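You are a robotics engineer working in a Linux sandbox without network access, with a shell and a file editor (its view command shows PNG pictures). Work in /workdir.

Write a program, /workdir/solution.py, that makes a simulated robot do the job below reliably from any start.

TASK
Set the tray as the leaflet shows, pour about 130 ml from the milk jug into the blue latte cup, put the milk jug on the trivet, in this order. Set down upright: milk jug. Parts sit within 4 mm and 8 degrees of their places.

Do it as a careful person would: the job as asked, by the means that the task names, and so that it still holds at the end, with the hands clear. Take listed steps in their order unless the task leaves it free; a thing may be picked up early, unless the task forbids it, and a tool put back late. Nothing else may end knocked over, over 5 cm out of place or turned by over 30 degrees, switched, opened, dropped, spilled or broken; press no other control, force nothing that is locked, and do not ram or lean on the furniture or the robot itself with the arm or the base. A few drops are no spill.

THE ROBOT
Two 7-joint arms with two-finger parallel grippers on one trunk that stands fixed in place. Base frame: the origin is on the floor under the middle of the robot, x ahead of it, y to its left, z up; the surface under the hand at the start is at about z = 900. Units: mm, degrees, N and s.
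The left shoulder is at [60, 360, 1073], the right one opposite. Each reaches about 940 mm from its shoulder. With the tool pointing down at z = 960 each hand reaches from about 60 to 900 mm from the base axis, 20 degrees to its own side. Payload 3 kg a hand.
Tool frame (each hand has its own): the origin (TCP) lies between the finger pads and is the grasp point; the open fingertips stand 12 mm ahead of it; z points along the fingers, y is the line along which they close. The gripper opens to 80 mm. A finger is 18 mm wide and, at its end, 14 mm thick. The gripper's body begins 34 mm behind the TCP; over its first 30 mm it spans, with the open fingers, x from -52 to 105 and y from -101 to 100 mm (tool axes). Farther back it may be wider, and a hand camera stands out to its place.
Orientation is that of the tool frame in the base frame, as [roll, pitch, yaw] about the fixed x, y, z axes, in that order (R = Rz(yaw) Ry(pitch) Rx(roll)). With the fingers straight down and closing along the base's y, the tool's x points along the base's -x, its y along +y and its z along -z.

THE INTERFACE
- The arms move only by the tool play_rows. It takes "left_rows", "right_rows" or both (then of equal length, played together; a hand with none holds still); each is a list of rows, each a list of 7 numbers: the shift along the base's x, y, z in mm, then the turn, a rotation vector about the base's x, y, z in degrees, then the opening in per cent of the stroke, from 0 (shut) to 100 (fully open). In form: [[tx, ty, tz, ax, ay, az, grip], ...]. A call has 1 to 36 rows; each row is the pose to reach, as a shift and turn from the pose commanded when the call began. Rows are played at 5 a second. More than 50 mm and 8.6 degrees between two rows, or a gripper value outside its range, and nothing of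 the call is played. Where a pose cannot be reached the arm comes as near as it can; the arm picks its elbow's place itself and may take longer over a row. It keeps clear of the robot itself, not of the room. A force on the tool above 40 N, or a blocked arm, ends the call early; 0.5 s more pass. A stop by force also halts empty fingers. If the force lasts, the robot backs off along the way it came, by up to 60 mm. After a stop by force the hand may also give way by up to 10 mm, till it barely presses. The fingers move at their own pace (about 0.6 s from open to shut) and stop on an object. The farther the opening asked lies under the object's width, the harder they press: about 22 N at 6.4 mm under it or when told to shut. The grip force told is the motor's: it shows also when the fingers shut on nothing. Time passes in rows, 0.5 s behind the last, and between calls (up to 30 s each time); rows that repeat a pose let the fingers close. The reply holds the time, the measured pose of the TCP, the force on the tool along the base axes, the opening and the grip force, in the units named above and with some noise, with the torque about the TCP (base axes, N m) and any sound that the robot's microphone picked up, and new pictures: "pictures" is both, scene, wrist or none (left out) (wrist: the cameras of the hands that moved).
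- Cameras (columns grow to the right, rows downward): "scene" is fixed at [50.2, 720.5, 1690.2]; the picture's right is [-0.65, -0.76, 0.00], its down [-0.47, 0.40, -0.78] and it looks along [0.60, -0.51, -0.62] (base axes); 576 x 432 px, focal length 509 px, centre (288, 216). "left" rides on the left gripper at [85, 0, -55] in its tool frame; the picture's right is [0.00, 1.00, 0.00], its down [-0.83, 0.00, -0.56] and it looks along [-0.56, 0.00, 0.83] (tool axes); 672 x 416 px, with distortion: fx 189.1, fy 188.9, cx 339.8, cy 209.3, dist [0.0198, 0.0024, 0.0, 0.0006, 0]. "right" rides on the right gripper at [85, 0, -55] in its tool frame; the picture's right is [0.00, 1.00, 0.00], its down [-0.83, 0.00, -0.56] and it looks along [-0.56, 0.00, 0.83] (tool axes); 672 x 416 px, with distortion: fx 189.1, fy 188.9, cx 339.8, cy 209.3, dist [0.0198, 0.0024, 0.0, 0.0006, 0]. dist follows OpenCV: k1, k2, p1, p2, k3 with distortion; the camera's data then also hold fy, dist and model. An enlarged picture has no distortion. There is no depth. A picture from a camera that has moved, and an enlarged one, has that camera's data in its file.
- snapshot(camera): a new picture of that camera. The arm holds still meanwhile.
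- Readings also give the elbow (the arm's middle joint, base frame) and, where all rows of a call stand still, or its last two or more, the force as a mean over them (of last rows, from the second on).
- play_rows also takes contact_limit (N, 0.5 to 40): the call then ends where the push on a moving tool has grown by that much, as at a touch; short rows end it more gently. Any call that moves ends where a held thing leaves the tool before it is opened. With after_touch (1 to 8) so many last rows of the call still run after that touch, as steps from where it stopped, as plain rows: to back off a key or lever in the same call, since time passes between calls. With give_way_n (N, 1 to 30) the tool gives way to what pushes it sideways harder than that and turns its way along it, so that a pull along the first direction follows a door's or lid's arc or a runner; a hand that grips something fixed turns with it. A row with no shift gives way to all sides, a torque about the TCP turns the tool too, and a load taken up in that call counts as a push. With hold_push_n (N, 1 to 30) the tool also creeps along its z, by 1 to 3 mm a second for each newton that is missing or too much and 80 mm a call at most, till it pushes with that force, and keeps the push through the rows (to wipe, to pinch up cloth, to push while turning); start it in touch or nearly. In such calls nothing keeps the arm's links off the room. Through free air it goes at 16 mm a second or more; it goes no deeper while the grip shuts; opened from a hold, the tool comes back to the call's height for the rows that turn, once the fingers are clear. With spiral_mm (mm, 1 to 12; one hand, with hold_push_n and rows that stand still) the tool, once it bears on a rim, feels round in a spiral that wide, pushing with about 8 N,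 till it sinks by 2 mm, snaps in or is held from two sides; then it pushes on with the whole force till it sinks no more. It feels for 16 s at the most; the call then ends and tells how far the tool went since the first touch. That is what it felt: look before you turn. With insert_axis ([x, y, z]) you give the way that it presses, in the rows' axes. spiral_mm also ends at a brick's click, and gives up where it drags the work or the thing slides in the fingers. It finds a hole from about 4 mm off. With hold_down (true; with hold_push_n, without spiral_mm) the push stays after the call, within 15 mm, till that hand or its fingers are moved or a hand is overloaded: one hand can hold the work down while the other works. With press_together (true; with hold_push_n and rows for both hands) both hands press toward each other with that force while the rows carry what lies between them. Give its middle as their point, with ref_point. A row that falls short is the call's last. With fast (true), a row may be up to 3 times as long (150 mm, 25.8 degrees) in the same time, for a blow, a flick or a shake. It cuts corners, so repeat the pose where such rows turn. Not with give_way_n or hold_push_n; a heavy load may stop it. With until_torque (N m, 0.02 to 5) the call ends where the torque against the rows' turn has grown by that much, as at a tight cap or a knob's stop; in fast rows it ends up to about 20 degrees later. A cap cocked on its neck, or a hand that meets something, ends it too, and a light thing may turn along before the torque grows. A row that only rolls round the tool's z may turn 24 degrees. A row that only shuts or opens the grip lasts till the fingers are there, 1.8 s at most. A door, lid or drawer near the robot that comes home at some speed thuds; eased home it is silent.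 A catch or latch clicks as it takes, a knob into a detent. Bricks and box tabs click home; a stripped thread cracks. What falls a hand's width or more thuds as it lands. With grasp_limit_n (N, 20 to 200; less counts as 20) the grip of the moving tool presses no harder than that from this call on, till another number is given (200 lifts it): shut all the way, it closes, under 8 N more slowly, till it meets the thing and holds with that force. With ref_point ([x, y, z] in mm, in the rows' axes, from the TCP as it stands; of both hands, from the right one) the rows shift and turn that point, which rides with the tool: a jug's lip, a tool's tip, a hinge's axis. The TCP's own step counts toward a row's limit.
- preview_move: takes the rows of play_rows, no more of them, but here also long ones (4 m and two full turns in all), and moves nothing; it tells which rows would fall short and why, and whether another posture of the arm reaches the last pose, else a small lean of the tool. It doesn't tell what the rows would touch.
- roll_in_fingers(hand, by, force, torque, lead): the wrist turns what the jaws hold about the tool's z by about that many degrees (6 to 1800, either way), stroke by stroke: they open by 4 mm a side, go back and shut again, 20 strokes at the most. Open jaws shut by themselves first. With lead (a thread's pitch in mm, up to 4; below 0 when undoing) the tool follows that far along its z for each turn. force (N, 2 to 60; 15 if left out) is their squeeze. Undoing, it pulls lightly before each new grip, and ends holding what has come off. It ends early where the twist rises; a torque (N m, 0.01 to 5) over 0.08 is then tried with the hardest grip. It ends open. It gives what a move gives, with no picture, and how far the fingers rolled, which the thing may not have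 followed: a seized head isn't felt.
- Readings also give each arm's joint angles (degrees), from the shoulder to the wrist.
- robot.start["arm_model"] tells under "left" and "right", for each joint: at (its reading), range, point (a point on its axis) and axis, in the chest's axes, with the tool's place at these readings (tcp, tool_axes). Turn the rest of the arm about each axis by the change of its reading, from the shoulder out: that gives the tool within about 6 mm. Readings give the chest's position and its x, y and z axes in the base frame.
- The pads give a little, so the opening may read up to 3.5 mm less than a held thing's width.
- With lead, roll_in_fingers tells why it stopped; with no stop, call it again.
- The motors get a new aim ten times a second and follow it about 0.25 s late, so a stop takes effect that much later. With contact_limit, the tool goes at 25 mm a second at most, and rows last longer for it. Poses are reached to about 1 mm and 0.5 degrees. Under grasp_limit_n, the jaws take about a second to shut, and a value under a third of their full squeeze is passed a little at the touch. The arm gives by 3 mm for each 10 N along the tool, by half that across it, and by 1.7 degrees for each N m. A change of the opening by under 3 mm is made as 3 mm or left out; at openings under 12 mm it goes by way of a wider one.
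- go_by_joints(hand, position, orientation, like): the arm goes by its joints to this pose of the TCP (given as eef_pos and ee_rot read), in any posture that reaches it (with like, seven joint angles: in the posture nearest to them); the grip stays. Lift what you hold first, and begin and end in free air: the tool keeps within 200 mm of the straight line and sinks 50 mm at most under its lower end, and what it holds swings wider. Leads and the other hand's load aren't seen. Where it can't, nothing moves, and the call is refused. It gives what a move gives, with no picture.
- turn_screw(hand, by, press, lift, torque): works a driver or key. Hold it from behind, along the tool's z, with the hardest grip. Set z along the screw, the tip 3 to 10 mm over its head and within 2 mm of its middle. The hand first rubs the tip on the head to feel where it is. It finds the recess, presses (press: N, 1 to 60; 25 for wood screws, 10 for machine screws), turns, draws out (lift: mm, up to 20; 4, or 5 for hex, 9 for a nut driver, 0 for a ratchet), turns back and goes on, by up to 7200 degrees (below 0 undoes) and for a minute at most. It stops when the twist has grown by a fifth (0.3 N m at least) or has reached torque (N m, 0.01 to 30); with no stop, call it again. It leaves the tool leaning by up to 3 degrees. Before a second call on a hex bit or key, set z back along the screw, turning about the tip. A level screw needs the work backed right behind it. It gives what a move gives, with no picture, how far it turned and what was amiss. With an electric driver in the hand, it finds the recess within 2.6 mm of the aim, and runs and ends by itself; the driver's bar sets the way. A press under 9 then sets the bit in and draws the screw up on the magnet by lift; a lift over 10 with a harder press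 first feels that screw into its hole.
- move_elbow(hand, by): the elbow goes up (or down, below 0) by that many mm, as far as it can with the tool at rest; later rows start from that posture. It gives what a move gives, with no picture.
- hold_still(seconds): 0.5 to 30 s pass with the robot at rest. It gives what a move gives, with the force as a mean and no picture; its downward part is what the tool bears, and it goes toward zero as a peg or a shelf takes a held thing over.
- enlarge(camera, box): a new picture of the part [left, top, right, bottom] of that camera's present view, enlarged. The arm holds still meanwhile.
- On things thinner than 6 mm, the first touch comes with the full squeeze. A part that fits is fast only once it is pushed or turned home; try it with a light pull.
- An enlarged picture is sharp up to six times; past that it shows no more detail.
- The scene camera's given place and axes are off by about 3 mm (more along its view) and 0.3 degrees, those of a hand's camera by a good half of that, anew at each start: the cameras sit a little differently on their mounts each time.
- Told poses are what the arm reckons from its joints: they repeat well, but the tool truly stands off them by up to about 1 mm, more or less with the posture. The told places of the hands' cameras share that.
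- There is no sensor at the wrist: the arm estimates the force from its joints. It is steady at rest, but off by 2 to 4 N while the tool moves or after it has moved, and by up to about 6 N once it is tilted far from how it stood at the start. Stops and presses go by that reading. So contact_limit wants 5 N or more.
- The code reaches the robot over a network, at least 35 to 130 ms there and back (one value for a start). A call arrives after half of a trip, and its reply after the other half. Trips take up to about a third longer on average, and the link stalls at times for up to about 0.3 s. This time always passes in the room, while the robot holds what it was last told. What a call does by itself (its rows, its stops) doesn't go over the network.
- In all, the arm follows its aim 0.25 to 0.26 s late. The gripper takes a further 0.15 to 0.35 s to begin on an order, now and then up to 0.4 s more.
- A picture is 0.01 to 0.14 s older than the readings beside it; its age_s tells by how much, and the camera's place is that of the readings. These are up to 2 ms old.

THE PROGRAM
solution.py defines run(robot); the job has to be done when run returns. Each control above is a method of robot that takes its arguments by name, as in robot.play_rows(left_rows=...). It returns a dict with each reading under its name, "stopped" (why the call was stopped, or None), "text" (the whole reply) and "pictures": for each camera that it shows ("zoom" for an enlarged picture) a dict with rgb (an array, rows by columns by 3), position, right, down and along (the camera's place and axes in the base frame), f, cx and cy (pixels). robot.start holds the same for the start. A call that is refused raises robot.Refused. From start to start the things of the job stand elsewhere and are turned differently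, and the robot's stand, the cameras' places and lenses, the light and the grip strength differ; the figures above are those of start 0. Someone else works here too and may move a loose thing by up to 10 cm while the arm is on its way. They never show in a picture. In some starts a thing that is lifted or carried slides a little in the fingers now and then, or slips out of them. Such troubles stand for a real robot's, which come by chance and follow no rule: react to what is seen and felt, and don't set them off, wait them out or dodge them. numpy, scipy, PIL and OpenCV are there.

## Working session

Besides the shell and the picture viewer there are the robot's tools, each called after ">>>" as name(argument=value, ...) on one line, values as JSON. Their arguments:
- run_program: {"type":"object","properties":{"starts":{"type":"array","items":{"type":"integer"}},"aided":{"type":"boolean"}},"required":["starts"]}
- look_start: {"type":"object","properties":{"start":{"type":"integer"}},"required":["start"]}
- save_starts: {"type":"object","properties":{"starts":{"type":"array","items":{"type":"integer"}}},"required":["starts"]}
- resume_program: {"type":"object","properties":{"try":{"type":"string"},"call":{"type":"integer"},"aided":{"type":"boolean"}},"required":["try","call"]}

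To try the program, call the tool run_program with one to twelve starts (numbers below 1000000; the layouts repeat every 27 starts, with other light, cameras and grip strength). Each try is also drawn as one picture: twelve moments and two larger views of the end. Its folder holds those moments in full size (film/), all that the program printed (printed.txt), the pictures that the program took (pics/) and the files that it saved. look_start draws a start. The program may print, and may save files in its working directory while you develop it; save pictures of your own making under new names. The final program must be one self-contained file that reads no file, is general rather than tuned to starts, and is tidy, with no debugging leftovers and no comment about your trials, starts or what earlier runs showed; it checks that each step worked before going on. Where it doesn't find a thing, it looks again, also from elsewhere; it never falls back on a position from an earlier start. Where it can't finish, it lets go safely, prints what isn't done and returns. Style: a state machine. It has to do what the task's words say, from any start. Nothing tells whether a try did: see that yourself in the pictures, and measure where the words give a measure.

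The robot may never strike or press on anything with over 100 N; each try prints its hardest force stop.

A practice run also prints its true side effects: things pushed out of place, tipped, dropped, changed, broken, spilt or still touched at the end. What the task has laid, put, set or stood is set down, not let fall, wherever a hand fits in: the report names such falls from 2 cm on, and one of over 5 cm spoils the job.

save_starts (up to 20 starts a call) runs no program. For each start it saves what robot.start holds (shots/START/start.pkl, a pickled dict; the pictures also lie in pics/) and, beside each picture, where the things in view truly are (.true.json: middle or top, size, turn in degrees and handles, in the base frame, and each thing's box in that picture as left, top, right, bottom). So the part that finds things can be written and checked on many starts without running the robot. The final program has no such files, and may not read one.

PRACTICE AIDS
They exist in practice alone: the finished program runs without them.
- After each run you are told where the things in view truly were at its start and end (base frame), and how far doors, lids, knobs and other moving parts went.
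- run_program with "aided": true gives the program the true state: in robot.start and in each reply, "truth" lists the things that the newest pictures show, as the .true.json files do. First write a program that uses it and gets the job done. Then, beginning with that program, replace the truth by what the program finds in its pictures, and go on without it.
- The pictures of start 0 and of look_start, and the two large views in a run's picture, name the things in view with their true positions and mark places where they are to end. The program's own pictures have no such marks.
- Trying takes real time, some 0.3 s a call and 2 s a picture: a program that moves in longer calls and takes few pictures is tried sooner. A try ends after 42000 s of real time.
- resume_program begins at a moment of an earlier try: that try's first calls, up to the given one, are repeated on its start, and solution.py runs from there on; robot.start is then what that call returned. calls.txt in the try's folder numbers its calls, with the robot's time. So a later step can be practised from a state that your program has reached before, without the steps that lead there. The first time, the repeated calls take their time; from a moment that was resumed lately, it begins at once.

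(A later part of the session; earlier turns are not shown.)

```bash
cd /workdir && cat src/30_things* src/40_views* src/50_fit*
```

```text
# ---------------------------------------------------------------- the things

TRAY, TRIVET, MACHINE = "serving board", "trivet", "espresso machine"
SAUCER, CUP, JUG, SPOON = "latte saucer", "blue latte cup", "milk jug", "latte spoon"
BISCUIT_DISH, BISCUIT, SUGAR_DISH, SUGAR = "biscuit dish", "almond biscuit", "sugar dish", "sugar lump"

COUNTER_TOP = 900.0
BOARD_TOP = COUNTER_TOP + 9.5
WORKTOP = box((-2000, 2000), (-2000, 2000), (0, BOARD_TOP))

# A thing's frame has its origin under the middle of its foot, z up and x toward its handle.
SHAPES = {
    TRAY: [box((-165, 165), (-95, 95), (0, 16), 0.5)],
    TRIVET: [disc(56, (0, 8), 1)],
    SAUCER: [disc(70, (15, 21), 3), disc(50, (7, 15), 3), disc(30, (0, 7), 3)],
    BISCUIT_DISH: [disc(29, (11, 22), 0.5), disc(23, (0, 11), 0.5)],
    SUGAR_DISH: [disc(24, (10, 19), 0.5), disc(18, (0, 10), 0.5)],
    BISCUIT: [disc(16.5, (0, 19), 3)],
    SUGAR: [box((-8, 8), (-8, 8), (0, 16), 3)],
    SPOON: [box((-60, 60), (-11, 11), (0, 8), 4)],
    CUP: [disc(50, (25, 65), 3), disc(40, (0, 25), 3), box((45, 85), (-6, 6), (15, 60), 3)],
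    JUG: [disc(44, (0, 70), 3), disc(42, (70, 110), 3),
          box((41, 77), (-9, 9), (28, 104), 4), box((-58, -35), (-12, 12), (90, 110), 5)],
}

# Measured from the spot under the machine's power button: its body, its drip tray, its filter handle,
# the things along the wall, and the room that the leaflet leans in.
FURNITURE = [
    box((-18, 400), (-178, 92), (0, 560), 15),
    box((-57, 0), (-178, 92), (0, 61), 8),
    rod((-105, -65, 193), (0, -94, 208), 14, 20),
    box((85, 400), (-900, -178), (0, 150), 10),
    box((0, 330), (70, 600), (-200, 0)).placed(shift(x=-400) @ ry(-54), 8),
    box((-210, 400), (70, 600), (0, 268), 8),
]
# Till the machine is found, the hands stay high and near the robot.
UNSEEN = [box((730, 2000), (-2000, 2000), (0, 1500)), box((300, 2000), (-2000, 2000), (0, COUNTER_TOP + 280))]

# The leaflet's steps and then the jug: what each goes on, its place there, and the turn after which it looks the same.
PLACES = {
    SAUCER: (TRAY, shift(-78, 0, 11), 0),
    BISCUIT_DISH: (TRAY, shift(48, 34, 11), 0),
    BISCUIT: (BISCUIT_DISH, shift(z=8), 0),
    SUGAR_DISH: (TRAY, shift(122, 34, 11), 0),
    SUGAR: (SUGAR_DISH, shift(z=8), 90),
    SPOON: (TRAY, shift(80, -52, 11), 360),
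    CUP: (SAUCER, shift(z=8) @ rz(180), 360),
    JUG: (TRIVET, shift(z=8), 0),
}
PARKING = {"left": shift(330, 400, 1270) @ EMPTY, "right": shift(330, -400, 1270) @ EMPTY}


class Room:
    """Where the things are believed to be, and the ways between them."""

    def __init__(self, arms):
        self.arms, self.poses, self.machine = arms, {}, None

    def other(self, arm):
        return self.arms[arm is self.arms[0]]

    def holder(self, name):
        return next((arm for arm in self.arms if arm.held == name), None)

    def pose(self, name):
        arm = self.holder(name)
        return arm.pose @ arm.in_hand if arm else self.poses[name]

    def goal(self, name):
        """A thing's place. Where its base sits a hair off its own, that is halfway between the two."""
        base, place, _ = PLACES[name]
        spot = place_of(self.poses[base])
        if base in PLACES and length(place_of(self.goal(base)) - spot) < 3.5:
            spot = (spot + place_of(self.goal(base))) / 2
        return frame(spot) @ rz(yaw_of(self.poses[TRAY])) @ place

    def offset(self, name):
        """How far a thing is from its place: sideways and upward in mm, turned and tilted in degrees."""
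        pose, period = inverse(self.goal(name)) @ self.pose(name), PLACES[name][2]
        middle = at(pose, *LOOKS[name].middle) - LOOKS[name].middle
        turned = abs(wrapped(lean_and_spin(pose)[1], period)) if period else 0.0
        return vec(length(middle[:2]), abs(middle[2]), turned, tilt_of(pose))

    def riders(self, name):
        """What stands in its place on the thing, or on that in turn."""
        parts = [part for part, (base, _, _) in PLACES.items() if base == name and {base, part} <= set(self.poses)
                 and not self.holder(part) and self.offset(part)[0] < 12]
        return parts + [rider for part in parts for rider in self.riders(part)]

    def note(self, name, pose):
        """Takes in a sighting. What stands on the thing has moved with it."""
        if name in self.poses:
            old = self.poses[name]
            motion = pose @ inverse(old) if name == TRAY else frame(place_of(pose) - place_of(old))
            for part in self.riders(name):
                self.poses[part] = motion @ self.poses[part]
        self.poses[name] = pose
        arm = self.holder(name)
        if arm:
            arm.in_hand = inverse(arm.pose) @ pose

    def top(self, name):
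        return place_of(self.pose(name))[2] + max(place_of(solid.pose)[2] + solid.half[2] for solid in SHAPES[name])

    def things(self, without=()):
        return [solid.placed(self.pose(name)) for name in self.poses if name not in without for solid in SHAPES[name]]

    def furniture(self):
        return UNSEEN if self.machine is None else [solid.placed(self.machine) for solid in FURNITURE]

    def solids(self, without=()):
        return [WORKTOP] + self.furniture() + self.things(without)

    def obstacles(self, arm):
        return self.solids([arm.held]) + self.other(arm).solids()

    def move(self, arm, goals, pace=1.0):
        """Moves the tool to the first of the goals that has a free way. Returns whether one had."""
        for goal in goals:
            way = arm.stance.route(goal, self.obstacles(arm))
            if way is not None:
                arm.follow(way, pace)
                return True
        return False

    def park(self, arm):
        if not near(arm.pose, PARKING[arm.side], 10, 5):
            if not self.move(arm, [PARKING[arm.side]]):
                raise Stuck(f"the {arm.side} arm has no way out")
            arm.relax()

    def untangle(self):
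        """Lifts the empty hands clear of the things, whatever their arms' postures, and unwinds the arms."""
        for arm in [arm for arm in self.arms if not arm.held]:
            back, aside = grid((0, -80, -160), vec(0, 80, 160) * np.sign(PARKING[arm.side][1, 3]))
            ways = glide(arm.pose, shift(back, aside, max(1270 - arm.pose[2, 3], 0)) @ arm.pose, 30)
            solids, skin = self.obstacles(arm), arm.stance.skin
            costs = vec([crowding(solids, apply(np.concatenate([[arm.pose], way]), skin)) for way in ways])
            for way in ways[cheapest(costs - np.abs(aside) / 1000, 1)]:
                arm.play(way)
            if arm.pose[2, 3] > 1200 and arm.pose[0, 3] < 560:
                arm.relax()
# ---------------------------------------------------------------- pictures

def camera_pose(picture):
    return frame(picture["position"], vec(picture["right"], picture["down"], picture["along"]).T)


class View:
    """An enlarged picture from a hand's camera."""

    def __init__(self, picture, tool, opening, offset, white, blinds=()):
        self.rgb = np.asarray(picture["rgb"], np.float32) / np.float32(white)
        self.camera = frame(tool[:3, :3] @ offset) @ camera_pose(picture)
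        self.eye = place_of(self.camera)
        self.focal, self.middle = picture["f"], vec(picture["cx"], picture["cy"]) - 0.5
        self.tool = tool
        self.blinds = [solid.placed(tool) for solid in finger_solids(opening)] + list(blinds)
        self.blurred = {}

    def project(self, points):
        local = (points - self.eye) @ self.camera[:3, :3]
        return self.middle + self.focal * local[..., :2] / np.maximum(local[..., 2:], 1)

    def scale(self, points):
        """Pixels to the millimetre at the points."""
        return self.focal / np.maximum((points - self.eye) @ self.camera[:3, 2], 1)

    def shows(self, points, solids=()):
        """Which of the points lie in the picture with nothing in front of them."""
        pixels = self.project(points)
        seen = ((pixels > 2) & (pixels < vec(self.rgb.shape[1::-1]) - 3)).all(-1)
        for solid in [*self.blinds, *solids]:
            seen &= ~solid.blocks(self.eye, points)
        return seen

    def colours(self, pixels, blur=1.0):
        blur = 2 ** (round(2 * np.log2(max(blur, 0.7))) / 2)
        if blur not in self.blurred:
            self.blurred[blur] = cv2.GaussianBlur(self.rgb, (0, 0), blur)
        count = pixels.size // 2
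        where = np.resize(pixels.astype(np.float32), (count // 1024 + 1, 1024, 2))
        found = cv2.remap(self.blurred[blur], where, None, cv2.INTER_LINEAR, borderMode=cv2.BORDER_REPLICATE)
        return found.reshape(-1, 3)[:count].reshape(pixels.shape[:-1] + (3,))


class Camera:
    """The camera on one hand."""

    def __init__(self, arm, picture):
        self.arm = arm
        self.mount = inverse(arm.pose) @ camera_pose(picture)
        self.focal, self.middle = picture["f"], vec(picture["cx"], picture["cy"])
        self.bulge = picture.get("dist", [0])[0]
        self.size = vec(np.shape(picture["rgb"])[1::-1])
        self.offset, self.white = np.zeros(3), np.ones(3)

    def pixels(self, points):
        local = apply(inverse(self.arm.pose @ self.mount), points)
        slopes = local[:, :2] / np.maximum(local[:, 2:], 1)
        return self.middle + self.focal * slopes * (1 + self.bulge * length(slopes)[:, None] ** 2)

    def faces(self, points):
        pixels = self.pixels(points)
        return (pixels.max(0) > 0).all() and (pixels.min(0) < self.size).all()

    def view(self, points, blinds=()):
        """A new picture, enlarged so that the points just fit in."""
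        pixels = self.pixels(points)
        low, high = np.clip(pixels.min(0), 0, self.size), np.clip(pixels.max(0), 0, self.size)
        half = self.size / 2 * np.clip(((high - low) / self.size).max(), 1 / 6, 1)
        centre = np.clip((low + high) / 2, half, self.size - half)
        corners = np.concatenate([centre - half, centre + half]).round().astype(int)
        picture = self.arm.link.call("enlarge", camera=self.arm.side, box=corners.tolist())["pictures"]["zoom"]
        return View(picture, self.arm.pose, self.arm.opening, self.offset, self.white, blinds)

    def calibrate(self, area, counter):
        """Takes the pale counter for white, and learns from the open fingers where the camera truly sits."""
        view = self.view(area)
        colours = view.colours(view.project(counter[view.shows(counter)]))
        self.white = self.white * np.median(colours[colours.sum(1) > np.percentile(colours.sum(1), 55)], 0)
        view = self.view(apply(self.arm.pose, np.stack(grid((-12, 12), (-68, 68), (-12, 18)), -1)))
        view.blinds = []
        starts = view.tool @ shift(*grid(*[(-3, 0, 3)] * 3))
        fingers = fit(OPEN_FINGERS, starts, [view], 1.5, vec(4, 4, 4, 0.01, 0.01, 0.01), drift=0)[0]
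        if fingers.share > 0.5:
            self.offset = self.offset - place_of(inverse(view.tool) @ fingers.pose)

    def eyes(self, eye, points, solids, blinds):
        """The best free places for the camera near the eye, and their costs: their distance and what is hidden."""
        inward = unit((self.arm.kinematics.points[0] - eye) * (1, 1, 0))
        back, aside, rise = grid((0, 70, 150, 230), (0, -100, 100), (0, 60, -110))
        eyes = eye + np.outer(back, inward) + np.outer(aside, np.cross(UP, inward)) + np.outer(rise, UP)
        core = points.mean(0) + np.stack(grid((-50, 0, 50), (-50, 0, 50), (20,)), -1)
        hidden = vec([np.any([solid.blocks(each, core) for solid in blinds], 0).mean() for each in eyes])
        costs = (back + 1.5 * np.abs(aside) + np.abs(rise) * np.where(rise < 0, 1.5, 1)) / 200 + 3 * hidden
        best = cheapest(np.where(clearance(solids, eyes[:, None]) > 30, costs, np.inf), 10)
        return eyes[best], costs[best]

    def stands(self, eye, points, solids, blinds):
        """Free tool poses, the easiest first, with the camera near the eye and the points clear of the fingers."""
        eyes, costs = self.eyes(eye, points, solids, blinds)
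        choices = np.array(grid(range(len(eyes)), range(0, 360, 30), range(0, 360, 60), (0, 15, 30)), int)
        which, spin, heading, tilt = choices[:, (choices[3] > 0) | (choices[2] == 0)]
        axes, eyes = hand_axes(heading, tilt, spin + heading), eyes[which]
        tools = frame(eyes) @ axes @ frame(-place_of(self.mount))
        rays = (points - eyes[:, None]) @ axes[:, :3, :3]
        ahead = np.degrees(np.arctan2(-rays[..., 0], rays[..., 2]))
        aside = np.degrees(np.arcsin(unit(rays)[..., 1]))
        outside = np.maximum(np.maximum(-8 - ahead, ahead - 45), np.abs(aside) - 45).max(1)
        cost = costs[which] + np.maximum(outside, -6) / 12 + tilt / 150
        best = np.argsort(cost)[:360]
        best = best[clearance(solids, apply(tools[best], hand_skin(FULL_OPENING))) > 8][:120]
        if len(best) == 0:
            return []
        cost = cost[best] + self.arm.kinematics.rate(self.arm.joints, tools[best])[0]
        return [tools[best[i]] for i in np.argsort(cost) if np.isfinite(cost[i])]
# ---------------------------------------------------------------- fitting shapes to pictures

TOP, SIDE, INSIDE = (0, 1), (1, 0), (-1, 0)
CHANCE = 0.28   # the share of edges that any picture bears out

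# A pose; the share of the edges in sight that the pictures bear out; and how far all its edges outdo chance.
Match = namedtuple("Match", "pose share evidence")


def edge(corners, z=0.0, faces=(TOP, SIDE), spacing=3.0, weight=1.0):
    """Points on a line through the corners, each with its direction, its two faces and its weight.

    A face is given by how far it looks out (to the right of the line) and up. An edge shows where one of its
    faces is turned to the eye.
    """
    corners = vec(corners)
    if corners.shape[1] == 2:
        corners = np.column_stack([corners, np.full(len(corners), z)])
    way = np.concatenate([[0], np.cumsum(length(np.diff(corners, axis=0)))])
    count = max(2, round(way[-1] / spacing))
    stops = (np.arange(count) + 0.5) * way[-1] / count
    before, points, after = [np.stack([np.interp(stops + d, way, c) for c in corners.T], -1) for d in (-0.3, 0, 0.3)]
    along = unit(after - before)
    out = unit(np.cross(along, UP))
    normals = [np.broadcast_to(f if len(f) == 3 else f[0] * out + f[1] * UP, out.shape) for f in (faces[0], faces[-1])]
    return np.column_stack([points, along, *normals, np.full(count, weight)])


def oval(x, y=None, middle=(0, 0), span=(0, 360)):
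    angle = np.radians(np.linspace(*span, 145))
    return middle + np.stack([x * np.cos(angle), (y or x) * np.sin(angle)], -1)


def oblong(x, y, radius=0.0, middle=(0, 0)):
    arcs = [oval(radius, middle=vec(sx * (x - radius), sy * (y - radius)) + middle, span=(90 * i, 90 * i + 90))
            for i, (sx, sy) in enumerate(((1, 1), (-1, 1), (-1, -1), (1, -1)))]
    return np.concatenate(arcs + [arcs[0][:1]])


class Look:
    """How a thing shows in pictures.

    It is fitted by its edges, or by the outline of a smooth bulk. It is first spotted by a round patch
    (x, z and radius) of some tint: ranges of lightness, redness and blueness, as logarithms against the counter.
    """

    def __init__(self, edges=(), bulk=None, patch=(0, 0, 0), tint=None, spins=(0,), lean=0):
        self.edges = np.concatenate(edges) if edges else None
        self.bulk, self.tint, self.spins, self.lean = bulk, tint, spins, lean
        self.patch, self.radius = vec(patch[0], 0, patch[1]), patch[2]
        points = bulk if bulk is not None else self.edges[:, :3]
        self.middle = vec(0, 0, np.mean(points[:, 2]))
        self.size = length(points - self.middle).max()
        self.enough = 0.2 if self.size < 100 else 0.07
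        self.least_weight = 0.55 * self.edges[:, -1].sum() if edges else 0.0
        self.freedom = vec(100, 100, 6 if self.size < 100 else 0.5, lean / 2 + 0.3, lean / 2 + 0.3, 30)

    def seen_from(self, poses, eye):
        """For each pose the edge points, their directions and their weights (none where hidden), in the room."""
        eyes = (eye - place_of(poses))[:, None] @ poses[:, :3, :3]
        if self.bulk is not None:
            ray = unit(eyes - self.middle)
            first = unit(np.cross(ray, (0.6, 0.8, 0)))
            circle = oval(1.0)[:-1:4]
            outward = circle[:, :1] * first + circle[:, 1:] * np.cross(ray, first)
            points = self.bulk[np.argmax(outward @ self.bulk.T, -1)]
            along, weights = np.cross(ray, outward), np.ones(points.shape[:2])
        else:
            points, along, one, other, weights = np.split(self.edges, (3, 6, 9, 12), 1)
            rays = unit(eyes - points)
            facing = np.maximum((rays * one).sum(-1), (rays * other).sum(-1))
            weights = weights[:, 0] * np.clip(8 * facing, 0, 1)
        return apply(poses, points), along @ np.swapaxes(poses[:, :3, :3], 1, 2), weights

    def in_sight(self, pose, view, solids):
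        """Whether a view would show enough of its edges."""
        points, _, weights = self.seen_from(pose[None], view.eye)
        return (weights * view.shows(points, solids)).sum() > self.enough * weights.sum()

    def likeness(self, colours):
        """How well each colour goes with the tint, from 0 to 1."""
        red, green, blue = np.moveaxis(np.log(colours + 0.025), -1, 0)
        tints = np.stack([(red + green + blue) / 3, red - green, blue - green], -1)
        low, high = vec(self.tint).T
        return np.exp(-0.5 * length((tints - np.clip(tints, low, high)) / (0.25, 0.05, 0.07)) ** 2)

    def tinted(self, poses, views, solids=()):
        """For each pose, how much of the patch has the right tint."""
        spread = np.concatenate([oval(part * self.radius)[:-1:18] for part in (0.3, 0.55, 0.75)])
        points = apply(poses, self.patch + np.column_stack([spread, np.zeros(len(spread))]))
        seen = np.array([view.shows(points, solids) for view in views])
        alike = np.array([self.likeness(view.colours(view.project(points), 1.4)) for view in views])
        return (seen * alike).sum((0, 2)) / np.maximum(seen.sum((0, 2)), 4)


def spots(look, views, middle, half, solids=()):
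    """The likeliest places of a thing's patch on a level square: well tinted, with edges all round."""
    step = look.radius / 5
    line = step * np.arange(-int(half / step) - 7, int(half / step) + 8)
    points = middle + np.stack([*np.meshgrid(line, line), np.zeros((len(line),) * 2)], -1)
    total, seen = np.zeros((2, len(line), len(line)))
    for view in views:
        colours = view.colours(view.project(points), 0.4 * step * np.median(view.scale(points)))
        shown = view.shows(points, solids).astype(np.float32)
        down, across = np.gradient(np.log(colours + 0.1), axis=(0, 1))
        ringed = 0.0
        for x, y in oval(1.0)[:-1:12]:
            change = length(x * across + y * down) ** 2
            clear = cv2.dilate(change / (change + 0.07 ** 2), np.ones((3, 3)))
            ringed += np.roll(clear, (-round(5 * y), -round(5 * x)), (0, 1)) / 12
        cover = cv2.blur(shown, (9, 9)) ** 2
        total += cover * ringed ** 2 * np.sqrt(cv2.blur(look.likeness(colours) * shown, (7, 7)) + 1e-6)
        seen += cover
    merit = cv2.GaussianBlur(total / np.maximum(seen, 1), (0, 0), 1.0)[7:-7, 7:-7]
    peaks = np.argwhere((merit >= cv2.dilate(merit, np.ones((7, 7)))) & (merit > 0.15 * merit.max() + 0.002))
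    peaks = peaks[np.argsort(-merit[tuple(peaks.T)])[:8 if look.radius > 10 else 22]] + 7
    return points[tuple(peaks.T)]


def nearest_edges(view, pixels, normals, reach):
    """How far along each normal the picture has an edge, and how sure that is; the reach is in pixels."""
    step = max(reach / 2, 0.7)
    stops = step * np.arange(-7, 8, dtype=np.float32)
    pixels, normals = pixels[..., None, :].astype(np.float32), normals[..., None, :].astype(np.float32)
    colours = view.colours(pixels + normals * stops[:, None], 0.7 * step)
    change = (colours[..., 2:, :] - colours[..., :-2, :]) / (colours.mean(-2, keepdims=True) + 0.1)
    change = change + 1.5 * (change - change.mean(-1, keepdims=True))
    before, after = np.roll(change, 1, 1), np.roll(change, -1, 1)
    contrast = np.sqrt(squared((2 * change + before + after) / 4) / 3)
    clutter = np.minimum(squared(change - before), squared(change - after))[..., 1:-1] / 3
    left, middle, right = contrast[..., :-2], contrast[..., 1:-1], contrast[..., 2:]
    peaks = (middle >= left) & (middle > right)
    bend = np.maximum(4 * middle - 2 * left - 2 * right, 1e-6)
    offsets = stops[2:-2] + step * np.clip((right - left) / bend, -0.5, 0.5)
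    clear = middle ** 2 / (middle ** 2 + 0.04 ** 2 + (0.3 * contrast.max(-1, keepdims=True)) ** 2 + 2 * clutter)
    votes = peaks * clear * np.exp(-0.5 * (offsets / reach) ** 2)
    sharp = votes ** 2
    return (sharp * offsets).sum(-1) / (sharp.sum(-1) + 1e-9), votes.max(-1)


def fit(look, starts, views, reach, doubt, solids=(), drift=1.0, anchor=None):
    """Moves each start pose till the thing's edges lie on those in the views. Returns the matches, the best first.

    The reach (mm) is how far off a start may be, the doubt how freely it may shift (mm) and turn (degrees) away from
    the anchor, or else from itself. Each view may drift a little, as the cameras are not quite where they are told.
    """
    poses, count = np.array(starts), 6 + 3 * len(views)
    anchor = starts if anchor is None else anchor
    centres = at(poses, *look.middle)
    play = []
    for view in views:
        sideways = (0.3 + 0.002 * length(view.eye - centres.mean(0))) * view.scale(centres).mean()
        play += [sideways, sideways, 0.25 / look.size]
    stiffness = 1 / np.concatenate([doubt[:3], np.radians(doubt[3:]), drift * vec(play) + 1e-6]) ** 2
    drifts = np.zeros((len(poses), len(views), 3))
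    for radius in np.concatenate([np.geomspace(reach, 0.5, int(3 * np.log2(reach / 0.5)) + 2), [0.5, 0.5]]):
        centres = at(poses, *look.middle)
        moved = np.concatenate([centres - at(anchor, *look.middle), np.radians(turn_between(anchor, poses)),
                                drifts.reshape(len(poses), -1)], 1)
        matrix, pull = np.tile(np.diag(stiffness), (len(poses), 1, 1)), -stiffness * moved
        borne, shown, whole = np.zeros((3, len(poses)))
        for i, view in enumerate(views):
            points, along, weights = look.seen_from(poses, view.eye)
            whole += np.maximum(weights.sum(1), look.least_weight)
            weights = weights * view.shows(points, solids)
            pixels = view.project(points)
            normals = unit(view.project(points + 0.1 * along) - pixels)[..., ::-1] * (1, -1)
            spread = max(radius * np.median(view.scale(centres)), 1.2)
            outward = pixels - view.project(centres)[:, None]
            drifted = pixels + drifts[:, i, None, :2] + drifts[:, i, None, 2:] * outward
            offsets, sure = nearest_edges(view, drifted, normals, spread)
            deeper = -(normals * (pixels - view.middle)).sum(-1, keepdims=True) / view.focal
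            slope = view.scale(points)[..., None] * np.concatenate([normals, deeper], -1) @ view.camera[:3, :3].T
            rates = np.zeros(points.shape[:2] + (count,))
            rates[..., :3], rates[..., 3:6] = slope, np.cross(points - centres[:, None], slope)
            rates[..., 6 + 3 * i:8 + 3 * i], rates[..., 8 + 3 * i] = normals, (normals * outward).sum(-1)
            trusted = rates * (weights * sure * 40 / weights.shape[1] / spread ** 2)[..., None]
            matrix += np.swapaxes(trusted, 1, 2) @ rates
            pull += (trusted * offsets[..., None]).sum(1)
            borne, shown = borne + (weights * sure).sum(1), shown + weights.sum(1)
        change = np.linalg.solve(matrix, pull[..., None])[..., 0]
        poses = frame(change[:, :3]) @ about(centres, turn(np.degrees(change[:, 3:6]))) @ poses
        drifts += change[:, 6:].reshape(drifts.shape)
    shares = borne / np.maximum(shown, 1.75 * look.enough * whole + 1e-9)
    evidence = (borne - CHANCE * shown) / (whole + 1e-9)
    return [Match(poses[i], shares[i], evidence[i]) for i in np.argsort(-evidence)]


def jitter(pose, look, millimetres, degrees=0.0, count=12):
    """The pose, and others close to it."""
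    noise = np.random.default_rng(0).normal(size=(count, 6)) * np.minimum(np.arange(count), 1)[:, None]
    centre = at(pose, *look.middle)
    return frame(noise[:, :3] * millimetres) @ about(centre, turn(noise[:, 3:] * degrees)) @ pose


def best_fit(look, starts, views, reach, doubt, solids=(), drift=1.0, anchor=None):
    """The best match from these starts, polished."""
    rough = fit(look, starts, views, reach, doubt, solids, drift, anchor)[0].pose
    close = jitter(rough, look, np.minimum(doubt[:3] / 2, 1.3), np.minimum(doubt[3:] / 2, 1.5))
    return fit(look, close, views, 1.0, doubt, solids, drift, rough if anchor is None else anchor)[0]


def identify(look, starts, views, reach, solids):
    """The best fit of a thing that lies loose, and how much its edges and its tint speak for it."""
    pose, share, _ = best_fit(look, starts, views, reach, look.freedom, solids)
    return pose, share * min(1.0, 2.5 * look.tinted(pose[None], views, solids)[0])


def search(look, views, middle, half, solids=()):
    """Poses that the thing may have within the square, each with how well it shows."""
    leans = np.concatenate([[(0, 0, 0)], level(oval(look.lean)[:-1:24], 0)]) if look.lean else np.zeros((1, 3))
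    turns = (turn(leans)[:, None] @ rz(vec(look.spins))).reshape(-1, 4, 4)
    found = []
    for spot in spots(look, views, middle + look.patch * UP, half, solids):
        showing = [view for view in views if view.shows(spot, solids)]
        if showing:
            starts = frame(spot) @ turns @ frame(-look.patch)
            starts = fit(look, starts, showing, look.radius / 3, look.freedom, solids)[0].pose @ rz(vec(look.spins))
            found.append(identify(look, starts, showing, look.radius / 10 + 1, solids))
    return found


def face_up(pose):
    """The pose of the sugar cube, taken from the face that it most nearly stands on."""
    turns = frame(axes=Rotation.create_group("O").as_matrix())
    poses = pose @ shift(z=8) @ turns @ shift(z=-8)
    return poses[np.argmin(tilt_of(poses) + 0.01 * length(turn_between(pose, poses)))]
```

```bash
cd /workdir && cat src/55_looks* src/60_scout* src/90_service*
```

```text
def dish_edges(rim, z, floor, foot):
    return [edge(oval(rim), z), edge(oval(rim - 2.5), z, (TOP, INSIDE), weight=0.5),
            edge(oval(floor), 8, [(-0.85, 0.53)], weight=0.6), edge(oval(foot), 0, [(0.85, -0.45)], weight=0.3)]


def recess_edges(corners):
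    return [edge(corners, 16, [TOP], 6), edge(corners, 11, [INSIDE], 6, 0.5)]


def mirrored(corners):
    return np.concatenate([corners, vec(corners)[::-1] * (1, -1, 1)])


def level(corners, z):
    return np.column_stack([corners, np.full(len(corners), z)])


ALL_ROUND = range(0, 360, 15)
CUP_HANDLE = [(49, -13, 63), (54, -9.5, 62), (61, -7.5, 62), (72, -7, 61), (79, -6.8, 58)]
JUG_SPOUT = [(-28.6, 28.6, 109.6), (-36, 20.5, 110), (-42, 14.5, 110), (-50, 9, 109), (-56, 4, 108.5), (-57.5, 0, 108)]
LOOKS = {
    MACHINE: Look([edge([(-21, -175), (-21, 86)], 63, spacing=8),
                   edge([(-57, -175), (-57, 86)], 8, [(-1, 0, 0)], 10, 0.7),
                   *[edge([(-52, y), (20, y)], 63, [TOP], 4) for y in (-178, 88.5)],
                   *[edge([(-38, y), (20, y)], 58, [TOP], 5, 0.6) for y in (-196, 106)],
                   *[edge([(-57, y, 12), (-57, y, 55)], faces=[(-1, 0, 0)], spacing=5) for y in (-178, 88.5)]]),
    TRAY: Look([edge(oblong(165, 95, 14), 16, spacing=10), edge(oblong(165, 95, 14), 0, [SIDE], 14, 0.5),
                *recess_edges(oval(31.5, middle=(-78, 0))), *recess_edges(oval(21.3, middle=(48, 34))),
                *recess_edges(oval(16.3, middle=(122, 34))), *recess_edges(oblong(64.7, 13.7, 13.7, (80, -52)))],
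               patch=(70, 16, 95), tint=((-1.7, -0.6), (0.15, 0.42), (-0.28, 0)), spins=range(0, 360, 30)),
    TRIVET: Look([edge(oval(56), 7.7, spacing=6), edge(oval(55.6), 0, [SIDE], 6, 0.5),
                  edge(oval(50), 8, [TOP], 8, 0.5), edge(oval(48), 8, [TOP], 8, 0.5)],
                 patch=(0, 8, 56), tint=((-1.3, -0.5), (0.2, 0.4), (-0.6, -0.25)), lean=3),
    SAUCER: Look([edge(oval(70), 21, spacing=6), edge(oval(67.5), 21, [TOP], 6)],
                 patch=(0, 21, 70), tint=((-0.8, 0.5), (-0.1, 0.08), (-0.08, 0.3)), lean=15),
    BISCUIT_DISH: Look(dish_edges(28.85, 21.7, 17.8, 19.2),
                       patch=(0, 17, 29), tint=((-2.3, -0.5), (-0.8, -0.17), (-0.35, 0.1)), lean=30),
    SUGAR_DISH: Look(dish_edges(23.8, 18.8, 14, 14.7),
                     patch=(0, 15, 24), tint=((-2.5, -0.5), (-0.7, 0), (0.3, 1.3)), lean=30),
    BISCUIT: Look(bulk=np.concatenate([level(oval(r), z) for r, z in (
                      (14.3, 0), (16.5, 2.6), (16.3, 7.8), (13.7, 13.5), (8, 17.5), (2, 19))]),
                  patch=(0, 8, 16), tint=((-1.4, -0.3), (0.18, 0.4), (-0.7, -0.32)), lean=30),
    SUGAR: Look([edge(oblong(7.83, 7.83), 15.85, spacing=2), edge(oblong(7.8, 7.8), 0.15, [SIDE], 2, 0.7),
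                 *[edge([(7.8 * x, 7.8 * y, 0), (7.8 * x, 7.8 * y, 16)], faces=[(x, 0, 0), (0, y, 0)], spacing=2)
                   for x in (-1, 1) for y in (-1, 1)]],
                patch=(0, 12, 10), tint=((-1, 0.3), (-0.16, 0.07), (-0.08, 0.42)), spins=(0, 30, 60), lean=30),
    SPOON: Look([edge(oval(16.7, 11.2, (-44, 0), (12, 348)), 6.5),
                 edge([(-10, 1.85), (-28, 1.85)], 6), edge([(-28, -1.85), (-10, -1.85)], 6),
                 edge(oblong(35, 4.9, 1, (25.3, 0)), 7.5, weight=0.6),
                 edge(oblong(35, 4.9, 1, (25.3, 0)), 0.5, [SIDE], weight=0.4)],
                patch=(-44, 6, 13), tint=((-1.5, 0.5), (-0.1, 0.1), (-0.1, 0.3)), spins=ALL_ROUND),
    CUP: Look([edge(oval(49.9, span=(18, 342)), 64, spacing=5), edge(oval(46), 64, (TOP, INSIDE), 5, 0.6),
               edge(CUP_HANDLE, spacing=2.5, weight=1.5), edge(mirrored(CUP_HANDLE)[5:], spacing=2.5, weight=1.5)],
              patch=(0, 64, 50), tint=((-3, -0.8), (-0.7, 0.3), (0.3, 1.5)), spins=ALL_ROUND),
    JUG: Look([edge(np.concatenate([level(oval(40.4, span=(-135, 135)), 109.6), mirrored(JUG_SPOUT)]), spacing=4),
               edge(oval(43), 0, [SIDE], 6, 0.5), edge([(45, -9), (72, -9)], 102.3), edge([(72, 9), (45, 9)], 102.3),
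               *[edge([(74.7, y, 100), (74.7, y, 34)], faces=[(1, 0, 0), (0, y / 9, 0)], spacing=4) for y in (-9, 9)]],
              patch=(0, 109, 41), tint=((-1.2, 0.5), (-0.1, 0.15), (-0.15, 0.2)), spins=ALL_ROUND),
}
OPEN_FINGERS = Look([edge(vec(line) * (1, side, 1), faces=[(1, 0, 0)], spacing=1) for side in (-1, 1) for line in (
    [(9.6, 40, 8.7), (9.6, 52.5, 8.7)], [(9.7, 48.8, -5.6), (9.7, 48.8, 7.9)], [(9.7, 53.7, -5.6), (9.7, 53.7, 7.9)],
    [(-6.7, 47.5, -6.7), (8.3, 47.5, -6.7)], [(-7.5, 39.5, -6.3), (-7.5, 46.5, -6.3)],
    [(9.9, 48.6, -8.1), (9.9, 55.6, -19.1)], [(9.9, 56.2, -8.1), (9.9, 61.6, -16.6)],
    [(-8.5, 48.2, -8.3), (-8.5, 54.2, -17.8)])])
# ---------------------------------------------------------------- finding things

# Where the left camera stands, from what it looks at (the right one opposite), and how much wider it then searches.
VIEWPOINTS = [((-140, 195, 420), 1.0), ((-40, 170, 340), 1.4), ((-270, 190, 330), 1.9)]
LOOKOUTS = {"left": shift(400, 300, 1290) @ EMPTY, "right": shift(400, -120, 1290) @ EMPTY}
SHOWS_WELL = 0.4


class Scout:
    """Finds the things with the cameras on the hands, and keeps the room up to date."""

    def __init__(self, room):
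        self.room, self.arms = room, room.arms
        self.letdowns = []

    def survey(self):
        """Finds the tray, then what stands behind it, then what lies to its right."""
        room = self.room
        counter = np.stack(grid(range(300, 830, 8), range(-160, 500, 8), (COUNTER_TOP,)), -1)
        for arm in self.arms:
            arm.asked_opening = FULL_OPENING
            room.move(arm, [LOOKOUTS[arm.side]])
        for arm in self.arms:
            arm.camera.calibrate(counter, counter[(counter[:, 0] > 480) & (counter[:, 1] < 420)])
        if not self.spot(TRAY, self.views(counter, self.arms), counter.mean(0), 400):
            self.find([TRAY], counter.mean(0), 300)
        tray = place_of(room.poses[TRAY])
        self.find([CUP, JUG, MACHINE], tray + (170, -10, 0), 190, stand_off=(-70, -30, 0))
        self.track(TRAY, self.arms)
        self.find([SAUCER, BISCUIT_DISH, SUGAR_DISH, SPOON, BISCUIT, SUGAR], tray + (30, -370, 9), 230)
        self.find([TRIVET], tray + (280, -270, 0), 150, stand_off=(-150, 0, 0))

    def post(self, arm, eye, points):
        """Brings a hand's camera near the eye, to look at the points. Returns whether it got there."""
        other = self.room.other(arm)
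        stands = arm.camera.stands(eye, points, self.room.obstacles(arm), other.blinds() if other.held else [])
        return self.room.move(arm, stands[:6])

    def station(self, middle, half, eye):
        """Posts the free hands on both sides of a square, first the one that has to give way."""
        leftward = middle[1] > np.mean([place_of(arm.pose)[1] for arm in self.arms])
        for arm in self.arms if leftward else self.arms[::-1]:
            if not arm.held:
                side = 1 if arm.side == "left" else -1
                self.post(arm, middle + eye * (1, side, 1), square(middle, min(half, 170)))

    def views(self, points, arms):
        return [arm.camera.view(points, self.room.other(arm).blinds()) for arm in arms if arm.camera.faces(points)]

    def close_ups(self, name, pose, arms):
        skin = np.concatenate([solid.skin(30) for solid in SHAPES[name]])
        return self.views(apply(pose, skin + 14 * unit(skin - LOOKS[name].middle)), arms)

    def blinds(self, name):
        """What may hide the thing."""
        return self.room.things([name, PLACES.get(name, (None,))[0]])

    def find(self, names, middle, half, stand_off=(0, 0, 0)):
        """Searches for things round the middle; those that don't show, further out and from elsewhere."""
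        for eye, growth in VIEWPOINTS:
            self.station(middle + stand_off, half, vec(eye))
            reach = half * growth
            count = int(np.ceil(2 * reach / max(260, 7 * min(LOOKS[name].size for name in names))))
            steps = reach * ((2 * np.arange(count) + 1) / count - 1)
            views = [view for x, y in zip(*grid(steps, steps))
                     for view in self.views(square(middle + (x, y, 15), reach / count + 15), self.arms)]
            names = [name for name in names if not (
                self.spot_machine(growth) if name == MACHINE else self.spot(name, views, middle, reach))]
            if not names:
                return
        raise Missing(f"can't find the {' or the '.join(names)}")

    def find_again(self, name):
        """Searches for a thing that is no longer where it was: near there, and then all over the counter."""
        poses = self.room.poses
        self.letdowns.append((name, at(poses[name], *LOOKS[name].middle)))
        height = UP * (COUNTER_TOP if name in (TRAY, TRIVET, CUP, JUG) else BOARD_TOP)
        try:
            self.find([name], place_of(poses[name]) * (1, 1, 0) + height, 130)
        except Missing:
            self.find([name], place_of(poses[TRAY]) * (1, 1, 0) + (30, -250, 0) + height, 280)

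    def letdowns_at(self, name, pose):
        """How often the thing has been missed at that place."""
        middle = at(pose, *LOOKS[name].middle)
        return sum(what == name and length(where - middle) < 10 for what, where in self.letdowns)

    def review(self, names):
        """Looks at things that stand together from above, and searches for those that have gone."""
        places = np.array([place_of(self.room.poses[name]) for name in names])
        self.station((places.min(0) + places.max(0)) / 2, 150, vec(VIEWPOINTS[0][0]))
        for name in names:
            is_covered = name == TRIVET and self.room.riders(name)
            if self.track(name, self.arms) is False and not is_covered:
                self.find_again(name)

    def credit(self, name, pose):
        """How likely it is that the thing lies there, for all else that is known."""
        room, middle = self.room, at(pose, *LOOKS[name].middle)[None]
        is_sunk = middle[0, 2] < COUNTER_TOP + (-3 if name == TRIVET else 3)
        if is_sunk or room.machine is not None and clearance(room.furniture()[:4], middle) < -10:
            return 0.0
        credit = 0.93 ** self.letdowns_at(name, pose)
        if name == SUGAR and tilt_of(face_up(pose)) > 8:
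            credit *= 0.7
        if name in PLACES and PLACES[name][0] in room.poses and length(place_of(pose - room.goal(name))) > 12:
            others = room.things([name, *room.riders(name)])
            credit *= 0.7 if clearance(others, place_of(pose)[None] + 3 * UP) < -0.5 else 1.0
        return credit

    def spot(self, name, views, middle, half):
        """Looks for the thing in the views, then closely at the likeliest places. Returns whether it is there."""
        look = LOOKS[name]
        found = [(merit * self.credit(name, pose), pose) for pose, merit in search(look, views, middle, half)]
        found.sort(key=lambda pair: -pair[0])
        best, most = None, SHOWS_WELL
        for merit, pose in found[:3]:
            if merit > max(0.25, 0.8 * found[0][0]):
                close_ups = self.close_ups(name, pose, self.arms)
                starts = jitter(pose, look, np.minimum(look.freedom[:3], 1.5), np.minimum(look.freedom[3:], 6), 20)
                pose, close_merit = identify(look, starts, close_ups, 2.0, self.blinds(name) if name == TRAY else ())
                merit = (merit + 2 * close_merit * self.credit(name, pose)) / 3
                if merit > most:
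                    best, most = pose, merit
        if best is not None:
            self.room.note(name, face_up(best) if name == SUGAR else best)
        return best is not None

    def spot_machine(self, growth):
        """Looks for the machine's drip tray behind the tray, the cup and the jug."""
        room, look = self.room, LOOKS[MACHINE]
        behind = {TRAY: (305, 108, 0), CUP: (120, 56, 0), JUG: (133, 180, 0)}
        guess = np.median([place_of(room.poses[name]) + behind[name] for name in behind if name in room.poses], 0)
        guess[2], reach = COUNTER_TOP, 42 * growth
        views = self.views(guess + np.stack(grid((-120, 50), (-230, 140), (0, 70)), -1), self.arms)
        starts = frame(guess) @ shift(*grid(np.arange(-reach, reach, 7), np.arange(-reach, reach, 10)))
        best = max(fit(look, starts, views, 3, vec(20, 20, 1.5, 0.1, 0.1, 1), room.things()),
                   key=lambda match: match.share - length(place_of(match.pose) - guess) / 600)
        if best.share > SHOWS_WELL:
            room.machine = best.pose
        return best.share > SHOWS_WELL

    def track(self, name, arms, views=None):
        """Looks whether a thing is about where it is believed to be, and notes where just.

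        Returns whether it is, or None if too little of it is in sight to tell.
        """
        look, belief, blinds = LOOKS[name], self.room.pose(name), self.blinds(name)
        views = [view for view in views or self.close_ups(name, belief, arms) if look.in_sight(belief, view, blinds)]
        if not views:
            return None
        loose = bool(look.lean or self.room.holder(name))
        sway = 5 if loose and look.bulk is None else 0.4
        close = vec(6, 6, 4 if name == SPOON else 1.2, sway, sway, 6 if loose else 3)
        far = vec(24, 24, look.freedom[2], *close[3:] * (3 if loose else (1, 1, 4)))
        drift = len(views) > 1
        starts = jitter(belief, look, close[:3] / 3.5, close[3:] / 2)
        match = best_fit(look, starts, views, 2.0, close, blinds, drift, belief)
        if self.room.holder(name) and look.size < 40:
            still = fit(look, belief[None], views, 1.0, close / 3, blinds, drift)[0]
            match = match if match.evidence > still.evidence + 0.06 else still
        starts = jitter(belief, look, far[:3] / 3.5, far[3:] / 2, 36)
        starts = np.concatenate([starts, match.pose @ rz(vec(look.spins))])
        rival = best_fit(look, starts, views, 3.5, far, blinds, drift)
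        pose, share, _ = rival if rival.evidence > match.evidence + 0.05 else match
        if share < SHOWS_WELL:
            return False
        if len(look.spins) == 1:
            pose = pose @ rz(-lean_and_spin(inverse(belief) @ pose)[1])
        self.room.note(name, face_up(pose) if name == SUGAR and not self.room.holder(name) else pose)
        return True

    def crumbs(self):
        """The bearing of dark specks on the counter that reach to the trivet's rim, or None if there are none."""
        outward = place_of(rz(np.arange(0, 360, 0.5)) @ shift(x=1))
        middle = place_of(self.room.poses[TRIVET]) * (1, 1, 0) + (COUNTER_TOP + 1.5) * UP
        points = middle + np.arange(58, 64)[:, None, None] * outward
        blinds, specks = self.room.things(), np.zeros(points.shape[:2], bool)
        for view in self.views(points[-1], self.arms):
            light = view.colours(view.project(points), 0.7).sum(-1)
            specks |= (light < 0.7 * grey_closing(light, (1, 21), mode="wrap")) & view.shows(points, blinds)
        return bearing(specks.sum(0) @ outward) if specks.sum() > 24 else None
# ---------------------------------------------------------------- the job

SURVEY, INSPECTION = "survey", "inspection"
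PATIENCE = 8


class Service:
    """The job as a state machine: each state is a method that returns the next state."""

    def __init__(self, robot):
        link = Link(robot)
        self.room = Room([Arm(link, side) for side in ("left", "right")])
        self.scout = Scout(self.room)
        self.pourer = Pourer(self.scout)
        self.step, self.errand = SURVEY, None
        self.done, self.given_up, self.lost = set(), set(), []
        self.setbacks = dict.fromkeys([SURVEY, INSPECTION, TRIVET, *PLACES], 0)
        self.bumped = self.stuck = False

    def run(self):
        state = self.choose_step
        while state:
            try:
                state = state()
            except (Trouble, ArithmeticError, LookupError, ValueError) as trouble:
                state = self.take_setback(trouble)
        self.report()

    def choose_step(self):
        """The first step that is neither done nor given up. The tray is inspected before the pour and at the end."""
        self.errand = None
        steps = [SURVEY, *[name for name in PLACES if name != JUG], TRIVET, JUG]
        steps.insert(len(steps) - (JUG not in self.done), INSPECTION)
        self.step = next((step for step in steps if step not in self.done | self.given_up), None)
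        if self.step is None or SURVEY in self.given_up:
            return self.finish
        if self.step not in PLACES:
            return {SURVEY: self.survey, TRIVET: self.look_for_crumbs, INSPECTION: self.inspect}[self.step]
        needed = CUP if self.step == JUG else PLACES[self.step][0]
        if needed in PLACES and self.room.offset(needed)[0] > 12:
            self.given_up.add(self.step)
            return self.choose_step
        must_turn = self.step == JUG and not JugErrand.is_ready(self.room, not self.pourer.is_done)
        self.errand = JugTurning(self.scout) if must_turn else errand_for(self.step, self.scout)
        return self.plan

    def survey(self):
        self.scout.survey()
        self.done.add(SURVEY)
        return self.choose_step

    def look_for_crumbs(self):
        self.scout.review([TRIVET])
        crumbs = None if self.room.riders(TRIVET) else self.scout.crumbs()
        if crumbs is None:
            self.done.add(TRIVET)
            return self.choose_step
        self.errand = TrivetSliding(self.scout, crumbs)
        return self.plan

    def plan(self):
        if not self.errand.plan(self.setbacks[self.step]):
            for arm in self.room.arms:
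                self.room.park(arm)
            if not self.errand.plan(self.setbacks[self.step]):
                self.lost.append(self.step)
                raise Trouble(f"there is no way to take the {self.step}")
        return self.approach

    def must_pour(self):
        return isinstance(self.errand, JugErrand) and not self.pourer.is_done

    def is_loaded(self):
        return any(arm.held for arm in self.room.arms)

    def approach(self):
        if self.must_pour():
            self.pourer.post_watcher()
        else:
            self.errand.make_room()
        self.errand.approach()
        return self.take

    def take(self):
        self.errand.take()
        return self.pour if self.must_pour() else self.carry

    def pour(self):
        self.pourer.come_up()
        self.errand.make_sure()
        self.pourer.pour()
        if not self.pourer.is_done:
            raise Trouble(f"only {self.pourer.milk:.0f} ml are in the cup")
        self.errand.make_room()
        self.errand.make_sure()
        return self.carry

    def carry(self):
        self.errand.carry()
        return self.set_down

    def set_down(self):
        self.errand.set_down()
        return self.check

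    def check(self):
        if not self.errand.check():
            raise Trouble(f"the {self.step} doesn't sit right")
        if not isinstance(self.errand, JugTurning):
            self.done.add(self.step)
            self.done.discard(INSPECTION)
        return self.choose_step

    def inspect(self):
        """Looks over what has been placed; what has since left its place is to be done again."""
        placed = [name for name in PLACES if name in self.done]
        self.scout.review([TRAY] + [name for name in placed if name != JUG])
        if JUG in placed:
            self.scout.review([TRIVET, JUG])
        self.done -= {name for name in placed if not errand_for(name, self.scout).is_in_place(2.0)}
        self.done.add(INSPECTION)
        return self.choose_step

    def take_setback(self, trouble):
        print(f"{self.step or 'end'}: {trouble}")
        if self.step is None:
            return None
        self.setbacks[self.step] += 1
        self.bumped |= isinstance(trouble, Stopped)
        self.stuck |= isinstance(trouble, Stuck)
        if isinstance(trouble, Lost):
            self.lost.append(trouble.name)
        if isinstance(trouble, Moved) and trouble.name == TRIVET:
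            self.done.discard(TRIVET)
        return self.recover if self.setbacks[self.step] < 2 * PATIENCE else self.finish

    def recover(self):
        """Gets the hand into a safe state: clear of the things, or with its load securely held."""
        errand, worn_out = self.errand, self.setbacks[self.step] >= PATIENCE
        needs_hand = self.step == JUG and TRIVET not in self.done | self.given_up
        if errand and errand.arm:
            if errand.arm.held and not errand.holds():
                self.lost.append(errand.name)
                self.bumped = False
            elif errand.arm.held and not (worn_out or needs_hand or errand.engaged):
                return self.search
            elif errand.arm.held:
                errand.put_back()
                self.lost.append(errand.name)
            errand.release(self.room.pose(errand.name))
        if worn_out:
            self.given_up.add(self.step)
            self.lost.clear()
        return self.search

    def search(self):
        """Frees an arm that is stuck and finds again what is missing; after a bump, looks everything over."""
        if self.stuck:
            self.stuck = False
            self.room.untangle()
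        if self.bumped and SURVEY in self.done:
            self.bumped = False
            for name in [name for name in self.room.poses if not self.room.holder(name) and name not in self.lost]:
                self.scout.review([name])
        if self.lost and self.is_loaded():
            self.errand.withdraw()
        while self.lost:
            self.scout.find_again(self.lost[0])
            self.lost = [name for name in self.lost if name != self.lost[0]]
        if not self.is_loaded():
            return self.choose_step
        if self.must_pour():
            self.pourer.post_watcher()
            return self.pour
        self.errand.make_room()
        return self.carry

    def finish(self):
        self.step = None
        if self.is_loaded():
            self.errand.put_back()
        for arm in self.room.arms:
            self.room.park(arm)
        for arm in self.room.arms:
            self.room.move(arm, [arm.home])

    def report(self):
        undone = [f"the {name} is not in its place" for name in PLACES if name not in self.done]
        if not self.pourer.is_done:
            undone.append("the milk is not poured")
        print("Not done: " + "; ".join(undone) if undone else f"Done, with {self.pourer.milk:.0f} ml of milk.")


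def run(robot):
    Service(robot).run()
```

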